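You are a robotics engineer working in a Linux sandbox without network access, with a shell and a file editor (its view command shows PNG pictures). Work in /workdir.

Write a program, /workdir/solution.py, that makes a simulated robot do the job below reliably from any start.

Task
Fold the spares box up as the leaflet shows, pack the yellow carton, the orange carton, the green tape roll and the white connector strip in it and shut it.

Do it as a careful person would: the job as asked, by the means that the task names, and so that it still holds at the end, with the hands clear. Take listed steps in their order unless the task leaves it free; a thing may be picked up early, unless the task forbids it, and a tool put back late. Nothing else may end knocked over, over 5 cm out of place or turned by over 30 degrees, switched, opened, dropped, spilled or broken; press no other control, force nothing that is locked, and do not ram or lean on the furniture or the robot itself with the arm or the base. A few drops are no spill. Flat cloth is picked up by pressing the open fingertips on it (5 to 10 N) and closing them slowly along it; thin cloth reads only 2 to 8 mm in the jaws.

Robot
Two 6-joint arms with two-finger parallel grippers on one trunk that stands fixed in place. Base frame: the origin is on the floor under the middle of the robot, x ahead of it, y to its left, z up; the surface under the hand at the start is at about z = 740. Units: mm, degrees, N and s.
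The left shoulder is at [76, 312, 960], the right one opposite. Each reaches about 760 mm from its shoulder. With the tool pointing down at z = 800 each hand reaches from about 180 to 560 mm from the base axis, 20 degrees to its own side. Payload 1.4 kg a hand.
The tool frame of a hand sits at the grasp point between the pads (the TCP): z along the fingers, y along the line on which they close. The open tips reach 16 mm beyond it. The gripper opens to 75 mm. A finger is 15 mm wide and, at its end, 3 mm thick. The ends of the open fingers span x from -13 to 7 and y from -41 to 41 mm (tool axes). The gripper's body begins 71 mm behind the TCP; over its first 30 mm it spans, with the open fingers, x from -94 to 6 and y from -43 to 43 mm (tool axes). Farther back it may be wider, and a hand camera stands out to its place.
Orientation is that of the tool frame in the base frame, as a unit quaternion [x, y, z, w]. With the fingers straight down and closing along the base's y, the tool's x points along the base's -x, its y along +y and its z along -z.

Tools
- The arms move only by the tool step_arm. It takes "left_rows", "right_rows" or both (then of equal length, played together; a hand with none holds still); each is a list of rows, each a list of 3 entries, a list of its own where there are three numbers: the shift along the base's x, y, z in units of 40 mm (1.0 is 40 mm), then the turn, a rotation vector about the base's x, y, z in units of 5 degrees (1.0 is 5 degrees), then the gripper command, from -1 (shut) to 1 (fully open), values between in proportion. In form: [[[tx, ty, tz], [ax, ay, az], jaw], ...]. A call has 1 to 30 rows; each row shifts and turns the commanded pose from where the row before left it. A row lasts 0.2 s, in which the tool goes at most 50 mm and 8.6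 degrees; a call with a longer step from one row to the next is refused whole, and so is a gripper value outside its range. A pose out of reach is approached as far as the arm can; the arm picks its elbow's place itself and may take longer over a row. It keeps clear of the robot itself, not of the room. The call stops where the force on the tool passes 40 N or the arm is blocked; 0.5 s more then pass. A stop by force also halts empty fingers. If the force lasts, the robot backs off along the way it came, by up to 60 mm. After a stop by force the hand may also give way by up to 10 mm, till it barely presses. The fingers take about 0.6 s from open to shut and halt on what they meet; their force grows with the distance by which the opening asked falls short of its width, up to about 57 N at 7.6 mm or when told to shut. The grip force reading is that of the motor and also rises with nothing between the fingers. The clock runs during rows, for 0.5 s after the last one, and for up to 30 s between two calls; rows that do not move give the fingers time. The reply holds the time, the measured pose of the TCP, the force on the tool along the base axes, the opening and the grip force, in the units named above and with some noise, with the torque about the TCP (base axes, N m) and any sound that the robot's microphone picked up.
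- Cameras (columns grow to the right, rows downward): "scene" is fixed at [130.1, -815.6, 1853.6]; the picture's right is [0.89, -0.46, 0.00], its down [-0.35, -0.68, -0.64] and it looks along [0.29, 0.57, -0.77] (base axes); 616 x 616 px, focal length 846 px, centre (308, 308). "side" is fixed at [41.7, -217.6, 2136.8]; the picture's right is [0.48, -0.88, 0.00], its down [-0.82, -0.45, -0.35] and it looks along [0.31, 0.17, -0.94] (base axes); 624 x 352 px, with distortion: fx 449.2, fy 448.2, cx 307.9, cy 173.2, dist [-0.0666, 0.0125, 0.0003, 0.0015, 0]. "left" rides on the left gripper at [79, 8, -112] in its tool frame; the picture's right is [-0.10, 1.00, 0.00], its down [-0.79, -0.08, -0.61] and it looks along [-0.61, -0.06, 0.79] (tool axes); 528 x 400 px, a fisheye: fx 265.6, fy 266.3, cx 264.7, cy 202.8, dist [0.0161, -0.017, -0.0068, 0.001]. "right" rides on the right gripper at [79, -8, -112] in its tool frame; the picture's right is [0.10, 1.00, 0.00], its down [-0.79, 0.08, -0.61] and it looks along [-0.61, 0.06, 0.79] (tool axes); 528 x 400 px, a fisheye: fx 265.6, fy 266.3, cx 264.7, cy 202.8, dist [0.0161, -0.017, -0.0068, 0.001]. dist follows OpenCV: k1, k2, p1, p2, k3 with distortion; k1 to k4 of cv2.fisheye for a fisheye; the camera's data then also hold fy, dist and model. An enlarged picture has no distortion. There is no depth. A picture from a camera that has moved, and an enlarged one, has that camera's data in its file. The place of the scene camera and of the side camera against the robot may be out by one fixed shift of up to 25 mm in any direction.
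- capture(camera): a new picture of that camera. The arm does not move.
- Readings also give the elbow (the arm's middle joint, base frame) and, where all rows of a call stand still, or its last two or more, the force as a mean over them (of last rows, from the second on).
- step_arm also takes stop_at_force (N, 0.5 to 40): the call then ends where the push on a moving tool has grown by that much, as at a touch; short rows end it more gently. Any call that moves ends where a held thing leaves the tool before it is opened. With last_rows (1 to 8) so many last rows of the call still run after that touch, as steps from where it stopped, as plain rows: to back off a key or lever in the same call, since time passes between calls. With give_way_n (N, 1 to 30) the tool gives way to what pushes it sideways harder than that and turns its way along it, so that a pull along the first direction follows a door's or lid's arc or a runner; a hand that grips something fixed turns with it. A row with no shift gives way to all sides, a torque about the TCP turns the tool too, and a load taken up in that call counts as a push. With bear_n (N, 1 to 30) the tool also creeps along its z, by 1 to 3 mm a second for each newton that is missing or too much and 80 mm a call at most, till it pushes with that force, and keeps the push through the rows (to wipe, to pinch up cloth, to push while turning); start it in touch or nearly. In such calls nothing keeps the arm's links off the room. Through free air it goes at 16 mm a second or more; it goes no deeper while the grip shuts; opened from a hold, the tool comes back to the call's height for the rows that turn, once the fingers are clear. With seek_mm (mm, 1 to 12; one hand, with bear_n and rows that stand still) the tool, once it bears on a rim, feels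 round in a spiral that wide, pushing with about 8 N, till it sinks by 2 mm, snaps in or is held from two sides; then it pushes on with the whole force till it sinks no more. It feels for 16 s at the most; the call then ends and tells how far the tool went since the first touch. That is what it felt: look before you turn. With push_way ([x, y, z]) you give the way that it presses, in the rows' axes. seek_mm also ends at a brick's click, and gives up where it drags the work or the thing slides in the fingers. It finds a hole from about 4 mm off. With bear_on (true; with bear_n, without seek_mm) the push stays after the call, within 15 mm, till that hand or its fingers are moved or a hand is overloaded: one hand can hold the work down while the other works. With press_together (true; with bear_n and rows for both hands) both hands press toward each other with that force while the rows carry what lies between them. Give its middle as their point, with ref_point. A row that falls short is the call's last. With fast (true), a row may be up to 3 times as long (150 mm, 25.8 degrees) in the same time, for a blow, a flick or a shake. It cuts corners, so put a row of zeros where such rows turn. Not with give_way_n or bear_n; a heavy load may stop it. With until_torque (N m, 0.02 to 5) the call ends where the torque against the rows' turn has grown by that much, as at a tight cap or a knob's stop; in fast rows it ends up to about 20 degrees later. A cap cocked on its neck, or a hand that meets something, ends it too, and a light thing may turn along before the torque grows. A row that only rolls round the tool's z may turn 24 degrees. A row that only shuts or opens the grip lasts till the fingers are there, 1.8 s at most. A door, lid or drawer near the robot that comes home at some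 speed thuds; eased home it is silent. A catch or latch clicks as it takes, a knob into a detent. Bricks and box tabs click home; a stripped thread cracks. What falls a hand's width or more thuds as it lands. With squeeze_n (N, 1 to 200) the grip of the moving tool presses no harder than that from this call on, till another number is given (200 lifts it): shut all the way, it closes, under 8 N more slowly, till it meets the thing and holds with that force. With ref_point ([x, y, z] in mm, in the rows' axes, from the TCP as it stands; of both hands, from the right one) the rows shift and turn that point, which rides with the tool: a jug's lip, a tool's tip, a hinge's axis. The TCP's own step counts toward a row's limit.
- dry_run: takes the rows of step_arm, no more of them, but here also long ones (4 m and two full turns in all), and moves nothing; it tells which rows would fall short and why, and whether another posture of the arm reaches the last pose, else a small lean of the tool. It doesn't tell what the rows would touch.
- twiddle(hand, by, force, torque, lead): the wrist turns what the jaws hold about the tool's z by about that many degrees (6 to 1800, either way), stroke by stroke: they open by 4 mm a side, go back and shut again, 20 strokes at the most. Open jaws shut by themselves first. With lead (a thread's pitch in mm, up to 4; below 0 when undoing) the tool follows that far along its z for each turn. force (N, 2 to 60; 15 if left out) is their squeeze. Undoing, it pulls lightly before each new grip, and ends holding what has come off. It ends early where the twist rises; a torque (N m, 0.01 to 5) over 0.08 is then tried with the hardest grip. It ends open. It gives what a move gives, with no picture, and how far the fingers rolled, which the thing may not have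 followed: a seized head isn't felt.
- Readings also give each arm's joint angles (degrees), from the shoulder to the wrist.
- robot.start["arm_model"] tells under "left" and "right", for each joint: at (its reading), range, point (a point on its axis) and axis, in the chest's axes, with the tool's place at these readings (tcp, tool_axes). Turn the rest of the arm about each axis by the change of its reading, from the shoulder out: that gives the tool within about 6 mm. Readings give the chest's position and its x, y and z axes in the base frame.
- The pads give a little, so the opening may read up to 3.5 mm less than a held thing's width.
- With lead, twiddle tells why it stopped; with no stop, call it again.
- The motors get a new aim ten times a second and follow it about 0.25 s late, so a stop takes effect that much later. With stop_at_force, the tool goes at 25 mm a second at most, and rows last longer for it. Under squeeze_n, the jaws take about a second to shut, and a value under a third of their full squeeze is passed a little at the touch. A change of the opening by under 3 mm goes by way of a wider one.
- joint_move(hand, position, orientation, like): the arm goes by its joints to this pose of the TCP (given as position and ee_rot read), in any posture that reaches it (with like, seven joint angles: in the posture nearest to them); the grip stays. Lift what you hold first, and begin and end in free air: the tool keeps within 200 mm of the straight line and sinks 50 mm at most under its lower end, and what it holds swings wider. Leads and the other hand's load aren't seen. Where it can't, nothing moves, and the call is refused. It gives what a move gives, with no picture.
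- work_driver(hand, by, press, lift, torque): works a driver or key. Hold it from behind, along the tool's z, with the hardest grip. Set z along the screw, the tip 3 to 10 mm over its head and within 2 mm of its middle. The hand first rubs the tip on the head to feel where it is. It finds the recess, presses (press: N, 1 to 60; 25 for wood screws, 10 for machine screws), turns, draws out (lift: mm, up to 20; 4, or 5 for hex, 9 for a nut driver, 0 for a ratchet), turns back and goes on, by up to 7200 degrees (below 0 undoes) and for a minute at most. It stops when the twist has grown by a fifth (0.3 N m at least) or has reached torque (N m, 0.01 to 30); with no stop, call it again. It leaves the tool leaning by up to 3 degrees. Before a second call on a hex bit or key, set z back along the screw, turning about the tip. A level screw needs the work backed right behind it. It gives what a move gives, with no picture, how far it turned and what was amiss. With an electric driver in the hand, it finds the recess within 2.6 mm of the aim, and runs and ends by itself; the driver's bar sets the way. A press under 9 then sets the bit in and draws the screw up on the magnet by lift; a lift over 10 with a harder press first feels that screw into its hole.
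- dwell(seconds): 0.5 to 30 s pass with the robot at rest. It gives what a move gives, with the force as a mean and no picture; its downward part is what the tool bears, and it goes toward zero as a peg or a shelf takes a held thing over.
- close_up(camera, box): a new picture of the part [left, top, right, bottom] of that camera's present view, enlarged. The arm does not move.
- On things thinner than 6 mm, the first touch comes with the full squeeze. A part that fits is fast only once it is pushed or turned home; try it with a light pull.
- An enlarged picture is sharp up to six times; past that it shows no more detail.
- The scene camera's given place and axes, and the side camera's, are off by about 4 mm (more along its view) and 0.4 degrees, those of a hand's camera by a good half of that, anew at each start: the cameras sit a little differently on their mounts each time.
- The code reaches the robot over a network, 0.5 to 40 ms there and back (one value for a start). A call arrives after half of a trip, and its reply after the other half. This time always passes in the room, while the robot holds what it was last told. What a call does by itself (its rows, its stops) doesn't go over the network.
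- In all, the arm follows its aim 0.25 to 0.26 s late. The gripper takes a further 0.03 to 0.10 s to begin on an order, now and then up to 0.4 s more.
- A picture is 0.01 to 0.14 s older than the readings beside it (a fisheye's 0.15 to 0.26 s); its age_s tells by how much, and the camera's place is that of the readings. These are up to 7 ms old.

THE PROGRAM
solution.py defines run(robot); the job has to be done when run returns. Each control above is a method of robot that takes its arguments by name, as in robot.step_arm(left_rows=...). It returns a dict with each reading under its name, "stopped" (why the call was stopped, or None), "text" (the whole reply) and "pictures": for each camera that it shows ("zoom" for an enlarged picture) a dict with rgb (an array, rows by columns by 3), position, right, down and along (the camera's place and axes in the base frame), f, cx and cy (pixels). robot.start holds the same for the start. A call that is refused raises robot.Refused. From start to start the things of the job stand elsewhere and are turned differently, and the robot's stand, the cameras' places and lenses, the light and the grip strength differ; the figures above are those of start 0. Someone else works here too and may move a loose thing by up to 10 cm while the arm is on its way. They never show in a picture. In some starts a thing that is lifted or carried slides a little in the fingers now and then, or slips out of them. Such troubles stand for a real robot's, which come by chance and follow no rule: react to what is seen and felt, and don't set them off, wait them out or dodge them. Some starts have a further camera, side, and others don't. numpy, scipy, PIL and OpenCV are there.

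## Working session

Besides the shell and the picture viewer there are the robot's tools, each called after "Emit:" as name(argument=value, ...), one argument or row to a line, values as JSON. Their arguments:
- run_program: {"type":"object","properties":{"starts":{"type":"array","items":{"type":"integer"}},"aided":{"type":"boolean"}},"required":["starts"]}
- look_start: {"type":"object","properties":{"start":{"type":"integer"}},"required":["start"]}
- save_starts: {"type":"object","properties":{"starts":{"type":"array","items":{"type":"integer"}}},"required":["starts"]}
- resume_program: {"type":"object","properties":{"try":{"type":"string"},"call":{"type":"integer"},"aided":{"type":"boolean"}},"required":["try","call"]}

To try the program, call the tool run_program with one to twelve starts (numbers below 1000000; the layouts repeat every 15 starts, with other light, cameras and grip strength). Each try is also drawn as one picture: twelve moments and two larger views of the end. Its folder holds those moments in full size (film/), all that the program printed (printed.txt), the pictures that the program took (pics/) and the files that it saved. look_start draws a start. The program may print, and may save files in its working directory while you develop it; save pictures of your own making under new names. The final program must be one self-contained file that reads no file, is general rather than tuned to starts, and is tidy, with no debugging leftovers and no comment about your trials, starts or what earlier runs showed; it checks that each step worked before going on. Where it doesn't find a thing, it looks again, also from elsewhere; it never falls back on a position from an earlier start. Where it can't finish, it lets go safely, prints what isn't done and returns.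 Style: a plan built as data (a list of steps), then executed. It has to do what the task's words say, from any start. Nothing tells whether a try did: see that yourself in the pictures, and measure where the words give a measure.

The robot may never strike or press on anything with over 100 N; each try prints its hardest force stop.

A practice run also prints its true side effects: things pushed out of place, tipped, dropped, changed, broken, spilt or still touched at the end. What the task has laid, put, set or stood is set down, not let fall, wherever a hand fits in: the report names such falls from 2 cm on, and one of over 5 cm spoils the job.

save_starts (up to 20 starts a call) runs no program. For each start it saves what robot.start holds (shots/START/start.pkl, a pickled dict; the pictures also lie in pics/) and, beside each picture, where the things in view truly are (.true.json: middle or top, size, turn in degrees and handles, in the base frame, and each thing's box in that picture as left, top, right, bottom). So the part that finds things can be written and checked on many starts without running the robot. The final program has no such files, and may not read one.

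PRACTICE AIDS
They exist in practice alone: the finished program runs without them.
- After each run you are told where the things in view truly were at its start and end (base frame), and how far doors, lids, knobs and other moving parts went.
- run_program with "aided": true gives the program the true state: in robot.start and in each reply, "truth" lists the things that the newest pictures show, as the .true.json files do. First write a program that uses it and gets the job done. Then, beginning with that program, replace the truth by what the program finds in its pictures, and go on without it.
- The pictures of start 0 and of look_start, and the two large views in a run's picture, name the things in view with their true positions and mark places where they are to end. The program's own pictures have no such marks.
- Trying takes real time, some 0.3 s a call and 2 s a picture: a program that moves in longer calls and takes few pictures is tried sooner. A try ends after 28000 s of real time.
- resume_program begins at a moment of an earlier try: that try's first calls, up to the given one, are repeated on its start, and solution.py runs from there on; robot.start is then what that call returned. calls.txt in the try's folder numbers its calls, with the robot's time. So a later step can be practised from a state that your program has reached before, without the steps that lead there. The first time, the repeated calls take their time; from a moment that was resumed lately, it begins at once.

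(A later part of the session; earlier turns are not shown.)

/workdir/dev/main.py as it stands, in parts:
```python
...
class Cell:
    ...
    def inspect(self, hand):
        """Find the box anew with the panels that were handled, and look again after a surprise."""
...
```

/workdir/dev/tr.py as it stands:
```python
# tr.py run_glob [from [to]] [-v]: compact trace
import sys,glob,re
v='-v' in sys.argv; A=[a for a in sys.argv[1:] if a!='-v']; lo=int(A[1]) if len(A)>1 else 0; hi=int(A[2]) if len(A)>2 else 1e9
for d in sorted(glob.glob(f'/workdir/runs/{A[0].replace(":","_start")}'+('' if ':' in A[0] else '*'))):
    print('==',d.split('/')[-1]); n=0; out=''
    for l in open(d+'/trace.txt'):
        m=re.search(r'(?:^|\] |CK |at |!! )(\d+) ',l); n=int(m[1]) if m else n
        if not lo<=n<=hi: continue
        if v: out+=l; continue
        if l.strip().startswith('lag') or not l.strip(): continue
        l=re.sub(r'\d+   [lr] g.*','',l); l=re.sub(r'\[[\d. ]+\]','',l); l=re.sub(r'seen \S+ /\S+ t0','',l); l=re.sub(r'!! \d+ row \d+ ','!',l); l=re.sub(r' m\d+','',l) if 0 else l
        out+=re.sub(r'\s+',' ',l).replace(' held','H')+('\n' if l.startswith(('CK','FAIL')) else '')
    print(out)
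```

```bash
cd /workdir/dev && python3 - <<'EOF'
from ed import *
import inspect, ed
print(inspect.getsource(ed))
EOF
wc -l /workdir/src/*; cat /workdir/src/75_pack.py
```

```text
import re,glob
def _f(k): return glob.glob(f'/workdir/src/{k}*.py')[0] if k[0].isdigit() else f'/workdir/{k}'
def sub(k,old,new):
    f=_f(k); s=open(f).read(); assert s.count(old)==1,(k,s.count(old),old[:60]); open(f,'w').write(s.replace(old,new))
def span(s,name):
    m=list(re.finditer(rf'^( *)(?:@\w+\n *)?(?:def|class) {name}\b',s,re.M)); assert len(m)==1,(name,len(m)); m=m[0]; ind=len(m[1])
    e=re.compile(rf'\n\n+(?= {{0,{ind}}}\S)|\s*\Z').search(s,m.end()); return m.start(),e.start()
def put(k,name,text):
    """replace a def (text='' deletes it)"""
    f=_f(k); s=open(f).read(); a,b=span(s,name); t=text.strip('\n')
    open(f,'w').write(s[:a]+t+s[b:] if t else s[:a].rstrip('\n')+s[b:])
def after(k,name,text):
    f=_f(k); s=open(f).read(); a,b=span(s,name); t=text.strip('\n')
    open(f,'w').write(s[:b]+('\n\n' if t[0]==' ' else '\n\n\n')+t+s[b:])
def show(k,*names):
    s=open(_f(k)).read()
    for n in names: a,b=span(s,n); print(s[a:b]+'\n')

def cut(f,a,b,new):
    import glob; p=glob.glob(f'/workdir/src/{f}*')[0]; s=open(p).read(); i=s.index(a); j=s.index(b,i) if b else len(s); open(p,'w').write(s[:i]+new+s[j:])

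    81 /workdir/src/10_base.py
   100 /workdir/src/20_arm.py
   123 /workdir/src/30_blank.py
   359 /workdir/src/40_vision.py
   130 /workdir/src/45_table.py
   253 /workdir/src/50_motion.py
   415 /workdir/src/60_cell.py
   407 /workdir/src/70_folds.py
   286 /workdir/src/75_pack.py
    79 /workdir/src/80_steps.py
  2233 total


# ---------------------------------------------------------------- carrying the spares

# The hand's turn against the spare, its lean about the line of the jaws, and how far short of the
# spare's middle it grips.
Grip = namedtuple('Grip', 'hand name turn lean short')
SQUEEZE = {'squeeze_n': 25}


def grip_width(grip):
    return SPARES[grip.name].size[grip.turn % 180 != 90]


def grip_pose(grip, place, play, above=0):
    """The hand round a spare at the place, with so much play between them."""
    rot = rz(place[2] + grip.turn)
    tip = np.array([*place[:2], TABLE + 3.5 + 8 * sin(grip.lean) + above]) - grip.short * rot[:, 0]
    return Pose(tip, rot @ ry(-grip.lean) @ DOWN, np.clip(grip_width(grip) + play, 0, JAW_OPEN))


def sighting_pose(grip, place):
    """A pose near the grip from which the camera sees the whole spare."""
    pose = grip_pose(grip, place, JAW_OPEN)
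    return pose._replace(tip=pose.tip - pose.rot @ (25, 0, 60))


def grip_margin(cell, grip, poses, frames, need):
    """Least margin of the gripping arm in the poses, or None if it comes too near anything."""
    sweep = cell.sweep(grip.hand, poses, frames, [grip.name], need)
    others = {name: place for name, place in cell.spares().items() if name != grip.name}
    if sweep and cell.room_round(sweep[1], others) > 1 and cell.clear_of_other(grip.hand, sweep[1]):
        return sweep[0]
    return None


def open_grips(cell, name, need):
    """The grips that a hand can take on a loose spare with that margin, each after its merit."""
    place, frames, round_ = cell.loose[name], cell.belief.frames(), SPARES[name].round
    for hand, angle, lean, short in itertools.product(SIDE, range(0, 360, 30 if round_ else 90),
                                                      (0, 12, 24, 34, 41, 46), (0, 16)):
        grip = Grip(hand, name, angle, lean, short)
        if cell.letdowns[grip] < 3 and (not short or lean > 40 and angle % 180 == 0 and not round_):
            entry = sighting_pose(grip, place)
            margin = grip_margin(cell, grip, [grip_pose(grip, place, 20), entry], frames, need)
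            if margin and cell.can_leave(hand, entry):
                hidden, _ = cast_rays(frames, entry.tip + entry.rot @ EYE, spare_rim(name, place) + 5 * UP, -1)
                ease = np.interp(margin, (1, 6, 15), (-20, 6, 15)) - 80 * hidden.mean()
                yield ease - (lean + grip_width(grip) + short) / 4 - 8 * cell.letdowns[grip], grip


def leeway(belief, name, place):
    """How far a spare at that place in the box is from the back wall and from where wings and flap go in."""
    u, v, _ = spare_rim(name, place).T
    left, right = (75 - SIZE[wing] * sin(max(belief.angle(wing) - 90, 0)) for wing in WINGS)
    return np.min([u + left, right - u, v + 63, 82 - v])


def places_in_box(cell, name):
    """Free places for a spare, each after its merit. The spares have most room if they lie like a pinwheel."""
    others = [spare_balls(other, place) for other, place in cell.packed.items() if other != name]
    edges = (-66, -58, -45, 0, 45, 58, 66)
    for *corner, angle in itertools.product(edges, edges, range(0, 360, 30)):
        u, v = corner - np.sign(corner) * spare_rim(name, (0, 0, angle)).max(0)[:2]
        place = np.array([u, v + 10, angle])
        free = leeway(cell.belief, name, place)
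        room = min([14] + [clearance(spare_balls(name, place), balls) for balls in others])
        if min(free, room) > 4:
            lengthwise = SPARES[name].round or abs(cos(angle) if u * v > 0 else sin(angle))
            yield (abs(u) + abs(v)) / 2 + 15 * lengthwise + 2 * room + 3 * min(free, 14), place


def places_on_table(cell, name, worth, gain):
    """Free places on the table that are worth so much more than the spare's, each after its merit."""
    others = {other: place for other, place in cell.loose.items() if other != name}
    least = worth(*cell.loose[name]) + gain
    for x, y in itertools.product(range(280, 631, 35), range(-210, 421, 35)):
        ball = np.array([[x, y, TABLE + 5, 35]])
        room = min(cell.room_round(ball, others), panel_clearance(cell.belief.frames(), ball).min(),
                   cell.table.margin(ball) - 20, 45)
        for angle in range(0, 360, 30) if room > 15 else ():
            if worth(x, y, angle) > least:
                yield room / 2 + worth(x, y, angle) / 3, np.array([x, y, angle])


def places_between_hands(cell, name):
    """Places nearer to the farther hand, best with the spare pointing at the hand beside the box."""
    def handiness(x, y, angle):
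        pointing = SPARES[name].round or abs(cos(angle - bearing(cell.nearer_hand(), (x, y))))
        return 70 * pointing - math.hypot(x - 60, abs(y) + 300)

    return places_on_table(cell, name, handiness, 25)


def remoteness(x, y, _angle):
    """How far a place is from where the two hands work best together."""
    return math.hypot(x - 380, max(y - 50, 0))


def places_aside(cell, name):
    return places_on_table(cell, name, remoteness, 40)


def best_carry(cell, names, places_for, need=1):
    """The best grip and goal for one of these loose spares, or None."""
    into_box = places_for is places_in_box
    box, frames, options = cell.belief.place * into_box, cell.belief.frames(), []
    for name in names:
        goals = list(places_for(cell, name))
        options += [(merit + worth, grip, goal) for merit, grip in open_grips(cell, name, need)
                    for worth, goal in goals if grip.lean < 40 or places_for is places_between_hands]
    for _, grip, goal in sorted(options, key=lambda option: -option[0]):
        poses = (placed(grip_pose(grip, goal, 14, above - TABLE), box) for above in (CARD, 70))
        if grip_margin(cell, grip, poses, frames, need + 5):
            return grip, goal, into_box
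    return None


def next_carry(cell, need=1):
    """A carry into the box, or else one that brings a spare nearer to the other hand."""
    return (best_carry(cell, cell.loose, places_in_box, need)
            or best_carry(cell, cell.loose, places_between_hands, need))


def holds(arm, grip):
    """Whether the jaws are as wide as the spare, which may also lie on its side."""
    return any(abs(arm.gap - width) < 6 for width in SPARES[grip.name].size if width <= grip_width(grip))


def pick_up(cell, grip):
    """Take a spare. False if it lies elsewhere by now or does not come into the grip."""
    arm, place = cell.arms[grip.hand], cell.loose[grip.name]
    cell.arms[OTHER[grip.hand]].park()
    arm.travel(sighting_pose(grip, place))
    view, entry = cell.picture(grip.hand), arm.goal
    cell.belief.aim(view)
    cell.note_spares([view])
    if not cell.note_spare(grip.name, [view], 1):
        cell.forget_spare(grip.name)
        return False
    shift = cell.loose[grip.name] - place
    shift[2] = 0 if SPARES[grip.name].round else wrap(2 * shift[2]) / 2
    if length(shift) > 20:
        return False
    place = place + shift
    arm.work(drawn_back(grip_pose(grip, place, 20), 26))
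    arm.settle()
    arm.work(grip_pose(grip, place, 20), speed=40)
    arm.work(*[grip_pose(grip, place, -JAW_OPEN)] * 5, **SQUEEZE)
    cell.handled.add(grip.name)
    cell.forget_spare(grip.name)
    taken = holds(arm, grip)
    pose = arm.goal if taken else grip_pose(grip, place, 20)
    arm.move(pose, drawn_back(pose, 40), entry._replace(gap=pose.gap), speed=60)
    return taken and holds(arm, grip)


def pose_at(cell, grip, goal, into_box, play, above):
    return placed(grip_pose(grip, goal, play, above + CARD * into_box - TABLE), cell.belief.place * into_box)


def lower_hand(cell, grip, goal, into_box, play):
    """Bring the hand down to a place in the box or on the table."""
    arm, at = cell.arms[grip.hand], functools.partial(pose_at, cell, grip, goal, into_box, play)
    arm.travel(at(67))
    if into_box:
        cell.belief.expect_place(cell.belief.place, 8)
        if not cell.belief.update(cell.picture(grip.hand)):
            raise Failed('the box is not under the hand')
    arm.work(at(26), speed=60)
    arm.settle()
    arm.work(at(-2), speed=30)


def release(cell, grip, goal, into_box):
    cell.arms[grip.hand].work(*(pose_at(cell, grip, goal, into_box, 14, above) for above in (-1, -1, -1, 67)), speed=60)


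def set_down(cell, grip, goal, into_box):
    """Carry the held spare to its goal. False if it is lost on the way."""
    lower_hand(cell, grip, goal, into_box, -JAW_OPEN)
    arrived = holds(cell.arms[grip.hand], grip)
    release(cell, grip, goal, into_box)
    return arrived


def set_right(cell, grip, goal):
    """Grip a packed spare again where it was let go, and move it by as much as it lies off its goal."""
    better = goal + np.clip(goal - cell.packed[grip.name], -20, 20) * (1, 1, 0)
    lower_hand(cell, grip, goal, True, 14)
    cell.forget_spare(grip.name)
    cell.arms[grip.hand].work(*(pose_at(cell, grip, place, True, -JAW_OPEN, above) for place, above in
                                [(goal, 0)] * 6 + [(goal, 6), (better, 6), (better, -2)]), speed=30, **SQUEEZE)
    release(cell, grip, better, True)
    find_missing(cell, views_round(cell, grip.hand, cell.belief.place))


def views_round(cell, hand, place):
    """Pictures of a place from three sides."""
    point = np.array([*place[:2], TABLE])
    for roll in (0, 80, -80):
        rot = rz(bearing(hand, point) + roll) @ DOWN
        if cell.arms[hand].visit(Pose(point - 45 * rot[:, 0], rot, JAW_OPEN), cell.safe_height()):
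            yield cell.picture(hand)


def find_missing(cell, views):
    """Take pictures for as long as a spare is not accounted for."""
    while cell.missing() and (view := next(views, None)):
        cell.belief.update(view)
        cell.note_spares([view])


def search_table(cell):
    find_missing(cell, (view for hand in SIDE for view in cell.overview(hand)))
    cell.account_for_spares()


def carry(cell, grip, goal, into_box):
    """Try to take a spare to its goal, and see where it lies after that."""
    place, arrived = cell.loose[grip.name], False
    cell.letdowns[grip] += 1
    if pick_up(cell, grip):
        try:
            arrived = set_down(cell, grip, goal, into_box)
        except Failed:
            if holds(cell.arms[grip.hand], grip):
                set_down(cell, grip, place, False)
                raise
        cell.letdowns[grip] -= arrived
        place = cell.belief.place if into_box else goal
    find_missing(cell, views_round(cell, grip.hand, place))
    if arrived and grip.name in cell.packed and leeway(cell.belief, grip.name, cell.packed[grip.name]) < 0:
        set_right(cell, grip, goal)
    if arrived and grip.name in cell.missing():
        (cell.packed if into_box else cell.loose)[grip.name] = goal
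    search_table(cell)


def drags(cell, hand, name):
    """Poses in which shut fingertips rest on a spare before and after drawing it toward their arm."""
    place, frames = cell.loose[name], cell.belief.frames()
    others = {other: spot for other, spot in cell.loose.items() if other != name}
    axes, top = rz(bearing(hand, place)), np.array([*place[:2], TABLE + SPARES[name].size[2]])
    for distance, aside in itertools.product((120, 80, 40), (0, 15, -15, 35, -35)):
        step = -distance * (axes @ rz(aside))[:, 0]
        swept = np.vstack([spare_balls(name, place + step * part) for part in (0.3, 0.65, 1)])
        if min(cell.room_round(swept, others), panel_clearance(frames, swept).min() - 15) > 0:
            for short, lean, roll, yaw in itertools.product(range(0, 29, 2), (20, 45, 52, 58, 63, 67, 70),
                                                            (90, -90), (0, 0.05, 0.1, 0.14)):
                first = Pose(top - short * axes[:, 0], axes @ ry(-lean) @ rx(yaw * roll) @ rz(roll) @ DOWN, 0)
                yield first, first._replace(tip=first.tip + step)


def draw_nearer(cell, name):
    """Slide a spare that no hand can grip with a fingertip. False if that does not move it."""
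    place, frames = cell.loose[name], cell.belief.frames()
    grip = Grip('left' if place[1] > 0 else 'right', name, 0, 0, 0)
    ends = next((ends for ends in drags(cell, grip.hand, name) if grip_margin(cell, grip, ends, frames, 1)), None)
    if not ends or any(open_grips(cell, name, 1)):
        return False

    def at(part, above, press=0):
        pose = between(*ends, part)
        return pose._replace(tip=pose.tip + above * UP, force=-press * UP)

    arm = cell.arms[grip.hand]
    cell.arms[OTHER[grip.hand]].park()
    arm.travel(at(0.5, 60))
    arm.work(at(0, 40), at(0, 14), speed=50)
    arm.settle()
    cell.forget_spare(name)
    for poses in ([at(0, -2)], [at(0, -2, 4)] * 3, [at(1, -2, 2)], [at(1, 0), at(1, 60)]):
        arm.work(*poses, speed=30)
    find_missing(cell, views_round(cell, grip.hand, ends[1].tip))
    search_table(cell)
    return length((cell.spares()[name] - place)[:2]) > 20


def put_aside(cell):
    """Make room for the box by moving the spare that is most in the way."""
    cell.park()
    for name in sorted(cell.loose, key=lambda name: remoteness(*cell.loose[name])):
        if move := best_carry(cell, [name], places_aside):
            return carry(cell, *move)
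    raise Failed('there is no place for the box from which the step can be done')
```

```bash
cat /workdir/src/80_steps.py; cat /workdir/dev/sol.sh /workdir/dev/all.sh
```

```text
# ---------------------------------------------------------------- the steps

def fold(cell, names, least, ways_for):
    """Work on the panels until each is seen to stay at its least angle or more."""
    for done in itertools.count():
        due = [name for name, angle in zip(names, np.resize(least, len(names))) if cell.belief.bend(name) < angle]
        if not due:
            return
        if done == 5 * len(names):
            raise Failed(f'the {due[0]} does not stay folded')
        while not cell.perform([way for name in due for way in ways_for(cell.belief, name)]):
            put_aside(cell)


def pack(cell):
    """Set the spares down in the box, first bringing nearer those that no hand can take there."""
    cell.park()
    search_table(cell)
    for _ in range(5 * len(SPARES)):
        if not cell.loose:
            return
        if move := next_carry(cell):
            carry(cell, *move)
        elif not (any(draw_nearer(cell, name) for name in list(cell.loose)) or
                  any(cell.slide_box(lambda place: next_carry(cell.with_box_at(place), need), 0) for need in (7, 1))):
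            cell.table.berth = max(cell.table.berth - 4, -2)
            raise Failed(f'no hand can take the {next(iter(cell.loose))}')
    raise Failed('the spares do not stay in the hand')


def recover(cell):
    """Let go of everything and take both hands away."""
    for hand in sorted(SIDE, key=lambda hand: hand == cell.holder):
        with contextlib.suppress(Failed):
            cell.arms[hand].withdraw()
    cell.holder = None


Step = namedtuple('Step', 'task action arguments', defaults=((),))
PLAN = [
    Step('find the blank and the spares', Cell.survey),
    Step('fold both sides up', fold, (SIDES, 79, functools.partial(raise_ways, fold=150))),
    Step('turn the four ears in', fold, (EARS, (68, 68, 82, 82), ear_ways)),
    Step('lift the edge of the inner wall', fold, (['inner wall'], 17, functools.partial(raise_ways, fold=48))),
    Step('raise the front wall', fold, (['front wall'], 35, front_wall_ways)),
    Step('bend the wall top over', fold, (['inner wall'], 42, wall_top_ways)),
    Step('roll the inner wall in until its tabs hold', fold, (['front wall'], 84, inner_wall_ways)),
    Step('fold the lid wings up', fold, (WINGS, 89, wing_ways)),
    Step('fold the lid flap up', fold, (['lid flap'], 52, functools.partial(raise_ways, fold=105))),
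    Step('pack the four spares', pack),
    Step('raise the back wall and the lid', fold, (['lid'], 18, back_wall_ways)),
    Step('shut the lid with its wings and its flap inside', fold, (['lid'], 177, lid_ways)),
    Step('take the hands away', Cell.park),
]


def attempt(cell, step, tries=5):
    """Do a step, starting anew after a mishap. Gives what went wrong if it stays undone."""
    for again in range(tries):
        try:
            if again and cell.table:
                cell.reassess()
            return step.action(cell, *step.arguments)
        except (Failed, cell.robot.Refused, np.linalg.LinAlgError, cv2.error) as mishap:
            reason = str(mishap)
            recover(cell)
    return reason


def run(robot):
    cell = Cell(robot)
    for number, step in enumerate(PLAN):
        reason = attempt(cell, step)
        if reason:
            print(f'Stopped because {reason}. Not done:', '; '.join(left.task for left in PLAN[number:]))
            return
    print('The box is folded, packed and shut.')
#!/bin/bash
# sol.sh "go-args" ["extra line"]
cat > /workdir/solution.py <<E2
import sys
sys.path.insert(0,'/workdir/dev')
from wrap import *
def run(robot):
  ${2:-STOP.append(1)}
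  go(robot$1)
E2
python3 /workdir/dev/build.py
#!/bin/bash
# all.sh ["go-args"] ["extra line"]: quiet run with real recovery
cat > /workdir/solution.py <<E2
import sys
sys.path.insert(0,'/workdir/dev')
from wrap import *
def run(robot):
  ${2:-pass}
  quiet(robot$1)
E2
python3 /workdir/dev/build.py
```

```bash
cat /workdir/src/50_motion.py
```

```text
# ---------------------------------------------------------------- moving the arms

# A true fingertip pose with the jaws' gap, the force to press with, and the point at which
# that force acts, from the middle of the fingertips in the tool's axes.
Pose = namedtuple('Pose', 'tip rot gap force lever', defaults=(np.zeros(3), np.zeros(3)))
Row = namedtuple('Row', 'entries aim gap number')
AIM_LOW, AIM_HIGH = JOINT_LOW + (0.5, 0.5, 16, 0.5, 0.5, 0.5), JOINT_HIGH - 0.5
LEAST_JAW_STEP = 3.05
FULL = {'squeeze_n': 200}


def between(first, second, part):
    rot = turn(rotvec(second.rot @ first.rot.T) * part) @ first.rot
    return Pose(*(a + (b - a) * part for a, b in zip(first, second)))._replace(rot=rot)


def placed(pose, place):
    """A pose of the box frame in the base frame."""
    rot = rz(place[2])
    return Pose(rot @ pose.tip + (place[0], place[1], TABLE), rot @ pose.rot, pose.gap,
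                rot @ pose.force, pose.lever)


def drawn_back(pose, distance):
    """The pose moved back along the fingers."""
    return pose._replace(tip=pose.tip - distance * pose.rot[:, 2])


def pose_balls(hand, pose):
    return arm_balls(hand, inverse(hand, pose.tip, pose.rot)[0], pose.gap)


def bearing(hand, point):
    """Direction in which a point lies from the arm's first joint."""
    return atan(point[1] - 300 * SIDE[hand], point[0] - 60)


def raised(hand, pose, height):
    """The pose at least so high over the table, leaning out as far as the arm needs."""
    tip = np.array([*pose.tip[:2], max(pose.tip[2], TABLE + height)])
    axis = rz(bearing(hand, tip))[:, 1]
    for lean in sorted(range(-60, 41, 4), key=abs):
        rot = turn(axis * lean) @ pose.rot
        q, margin = inverse(hand, tip, rot)
        if margin > 5 and shelf_clearance(arm_balls(hand, q, pose.gap)) > 8:
            return Pose(tip, rot, pose.gap)
    raise Failed(f'the {hand} hand cannot rise over {tip.round()}')


class Arm:
    """Drives one soft arm along true poses, making up for its errors and its friction."""

    def __init__(self, cell, hand, reply):
        self.cell, self.hand = cell, hand
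        self.way = np.zeros(6)
        self.read(reply)
        self.restart(self.gap)

    def read(self, reply):
        rounded = np.delete(reply[f'{self.hand}_joint angles'], 2)
        rot = forward(self.hand, rounded).rot
        self.motors = inverse(self.hand, reply[f'{self.hand}_position'] + rot @ TIP, rot)[0]
        self.gap = reply[f'{self.hand}_finger_gap']

    def restart(self, gap):
        """After a stop the robot aims at the pose that it has got to."""
        self.aim, self.last_turn = self.motors.copy(), self.motors.copy()
        self.trim, self.asked_gap = np.zeros(6), gap
        self.goal = self.pose()._replace(gap=gap)

    def resume(self):
        """A stop of the other hand ends this hand's push too, so take it up again."""
        goal = self.goal
        self.restart(self.asked_gap)
        if goal.force.any():
            self.move(goal)

    def joints(self):
        chain = forward(self.hand, self.motors)
        return self.motors + self.cell.belief.joint_error(self.hand, chain, self.way)

    def pose(self):
        return Pose(*forward(self.hand, self.joints())[:2], self.gap)

    def balls(self):
        return arm_balls(self.hand, self.joints(), self.gap)

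    def _aim_for(self, pose):
        """Motor aim that brings the hand to the pose, coming from the pose before."""
        q, margin = inverse(self.hand, pose.tip, pose.rot)
        if margin < -1:
            raise Failed(f'{pose.tip.round()} is out of the {self.hand} hand\'s reach')
        chain, error = forward(self.hand, q), self.cell.belief.joint_error
        step = q - error(self.hand, chain, 0) - self.last_turn
        step[abs(step) < 0.12] = 0
        self.trim *= np.exp(-abs(step) / 3) * (step * self.way >= 0)
        self.way = np.where(step != 0, np.sign(step), self.way)
        self.last_turn += step
        load = joint_torques(chain, pose.tip + pose.rot @ pose.lever, pose.force)
        return (q - error(self.hand, chain, self.way) + self.way * JOINT_FRICTION + self.trim
                + load / JOINT_STIFFNESS)

    def _rows(self, aims):
        """Rows that lead through (motor aim, gap) pairs, each with where it leaves the arm."""
        before, asked = self.aim, self.asked_gap
        for number, (aim, gap) in enumerate(aims + aims[-1:]):
            aim = np.clip(aim, AIM_LOW, AIM_HIGH)
            if abs(gap - asked) > LEAST_JAW_STEP or gap in (0, JAW_OPEN):
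                asked = gap
            start, end = forward(self.hand, before), forward(self.hand, aim)
            count = 1 + int(max(length(end.tip - start.tip) / 44,
                                length(rotvec(end.rot @ start.rot.T)) / 8))
            for q in np.linspace(before, aim, count + 1)[1:]:
                end = forward(self.hand, q)
                shift = end.tip - start.tip - (end.rot - start.rot) @ TIP
                entries = [(shift / 40).tolist(), (rotvec(end.rot @ start.rot.T) / 5).tolist(),
                           float(np.clip(2 * asked / JAW_OPEN - 1, -1, 1))]
                yield Row(entries, q, asked, min(number, len(aims) - 1))
                start = end
            before = aim

    def _play(self, aims, options):
        """Send (motor aim, gap) pairs to the robot. Gives how many were done before any stop."""
        rows = list(self._rows(aims))
        while rows:
            sent = [row.entries for row in rows[:30]]
            reply = self.cell.call('step_arm', **{f'{self.hand}_rows': sent}, **options)
            cut = (re.search(r'row (\d+)', reply['stopped'] or '')
                   or re.search(r'as the arm can: row (\d+)', reply['text']))
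            count = min(int(cut[1]), len(sent)) if cut else len(sent)
            _, self.aim, self.asked_gap, done = rows[count - 1]
            if reply['stopped']:
                self.restart(self.asked_gap)
                self.cell.arms[OTHER[self.hand]].resume()
                return done
            rows = rows[count:]
        return len(aims)

    def _steps(self, poses, speed, spin):
        """The way from the present goal through the poses, one pose for each row."""
        steps = []
        for start, pose in zip((self.goal, *poses), poses):
            seconds = max(length(pose.tip - start.tip) / speed,
                          length(rotvec(pose.rot @ start.rot.T)) / spin,
                          length(pose.force - start.force) / 25)
            count = max(1, math.ceil(seconds / 0.2 - 1e-6))
            steps += [between(start, pose, i / count) for i in range(1, count)] + [pose]
        return steps

    def move(self, *poses, speed=120, spin=30, jolts=0, **options):
        """Go through the poses on straight lines, going on after so many stops at most.

        The robot takes a wrist that bends far within one call for a blocked arm, so the load
        is raised over several calls. Gives False if the robot stopped short of the last pose.
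        """
        while poses and jolts >= 0:
            poses = self._steps(poses, speed, spin)
            bends = [np.cross(pose.force, pose.rot[:, 2]) for pose in (self.goal, *poses)]
            count = next((i for i in range(1, len(poses)) if length(bends[i + 1] - bends[0]) > 5),
                         len(poses))
            aims = [(self._aim_for(pose), pose.gap) for pose in poses[:count]]
            self.goal = poses[count - 1]
            done = self._play(aims, options)
            jolts -= done < count
            poses = poses[done:]
        return not poses

    def work(self, *poses, **options):
        """Move in touch with something, where a short jolt may stop the robot."""
        if not self.move(*poses, jolts=5, **options):
            raise Failed(f'the {self.hand} hand met too much force')

    def shortfall(self):
        """The force that would bring the point that presses onto its goal."""
        chain = forward(self.hand, self.joints())
        point, goal = (p.tip + p.rot @ self.goal.lever for p in (chain, self.goal))
        levers = np.cross(chain.axes, point - chain.points)
        return np.linalg.solve(levers.T / JOINT_STIFFNESS @ levers * RAD / 1000, goal - point)

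    def drive(self, *poses, most, **options):
        """Go through the poses one by one, adding the force that it takes to keep to them."""
        added = self.goal.force - poses[0].force
        for pose in poses:
            self.work(pose._replace(force=pose.force + added), **options)
            added = added + 0.7 * self.shortfall()
            added *= min(1, most / (length(added) + 1e-9))

    def settle(self, tolerance=1.2):
        """Creep onto the goal in free air."""
        for _ in range(3):
            if length(self.pose().tip - self.goal.tip) < tolerance:
                return
            miss = inverse(self.hand, self.goal.tip, self.goal.rot)[0] - self.joints()
            miss[abs(miss) < (0.08, 0.08, 0.1, 0.15, 0.2, 0.5)] = 0
            aim, way = self.aim, self.way
            self._aim_for(self.goal)
            self.way = np.where(miss != 0, np.sign(miss), way)
            self.trim = np.zeros(6)
            plain = self._aim_for(self.goal)
            self.trim = np.where(self.way == way, aim + miss - plain, -0.15 * self.way * JOINT_FRICTION)
            self._play([(plain + self.trim, self.goal.gap)] * 2, {})

    def route(self, pose, height):
        """Poses that lead over everything on the table to the given one."""
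        ends = [raised(self.hand, end, height) for end in (self.goal, pose)]
        root = np.array([60, 300 * SIDE[self.hand], TABLE + height + 150])
        need = min(5, *(self.cell.room_for(self.hand, end) - 3 for end in ends))
        for detour in ([], [end._replace(tip=0.7 * end.tip + 0.3 * root) for end in ends], [self.rest_pose()]):
            with contextlib.suppress(Failed):
                stops = [raised(self.hand, stop, height) for stop in (ends[0], *detour, ends[1])]
                joints = [inverse(self.hand, stop.tip, stop.rot)[0] for stop in stops]
                path = [raised(self.hand, Pose(*forward(self.hand, q)[:2], pose.gap), height)
                        for first, second in zip(joints, joints[1:])
                        for q in np.linspace(first, second, 2 + int(abs(second - first).max() / 6))[1:]]
                if all(self.cell.room_for(self.hand, step) >= need for step in path):
                    return [ends[0], *path, pose]
        raise Failed(f'no clear way for the {self.hand} hand')

    def travel(self, pose, height=0):
        path = self.route(pose, max(height, self.cell.safe_height()))
        if not self.move(*path, speed=200, spin=38):
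            raise Failed(f'the {self.hand} hand was stopped on its way')
        true_aim = self.motors + self.way * JOINT_FRICTION
        if abs(true_aim - self.aim).max() > 2:
            self.aim = true_aim
            self.move(pose)

    def visit(self, pose, height, on_the_way=0):
        """Go to a pose at that height to look from there. False if there is no room or no way."""
        try:
            pose = raised(self.hand, pose, height)
            self.route(pose, max(on_the_way, self.cell.safe_height()))
        except Failed:
            return False
        if roomy := self.cell.room_for(self.hand, pose) > 5:
            self.travel(pose, on_the_way)
        return roomy

    def rest_pose(self):
        return Pose(np.array([300.0, 340 * SIDE[self.hand], 950]), DOWN, self.goal.gap)

    def park(self):
        if length(self.goal.tip - self.rest_pose().tip) > 5:
            self.travel(self.rest_pose())

    def withdraw(self):
        """End any push, open the jaws a little and back away."""
        loose = self.pose()._replace(gap=min(self.gap + 20, JAW_OPEN))
        with contextlib.suppress(Failed):
            self.move(loose, loose, drawn_back(loose, 50), speed=60, jolts=3, **FULL)
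        self.park()
```

```bash
cd /workdir/dev; ls /workdir/runs | tail -8; python3 tr.py 133:239 0 60 -v | head -90; python3 tr.py 131:239 0 30 -v | head -50
```

```text
128_start234
128_start235
128_start239
129_start239
130_start239
131_start239
132_start239
133_start239
== 133_start239
== 131_start239Traceback (most recent call last):
  File "/workdir/dev/tr.py", line 6, in <module>
    for l in open(d+'/trace.txt'):
             ~~~~^^^^^^^^^^^^^^^^
FileNotFoundError: [Errno 2] No such file or directory: '/workdir/runs/133_start239/trace.txt'
Traceback (most recent call last):
  File "/workdir/dev/tr.py", line 6, in <module>
    for l in open(d+'/trace.txt'):
             ~~~~^^^^^^^^^^^^^^^^
FileNotFoundError: [Errno 2] No such file or directory: '/workdir/runs/131_start239/trace.txt'
```

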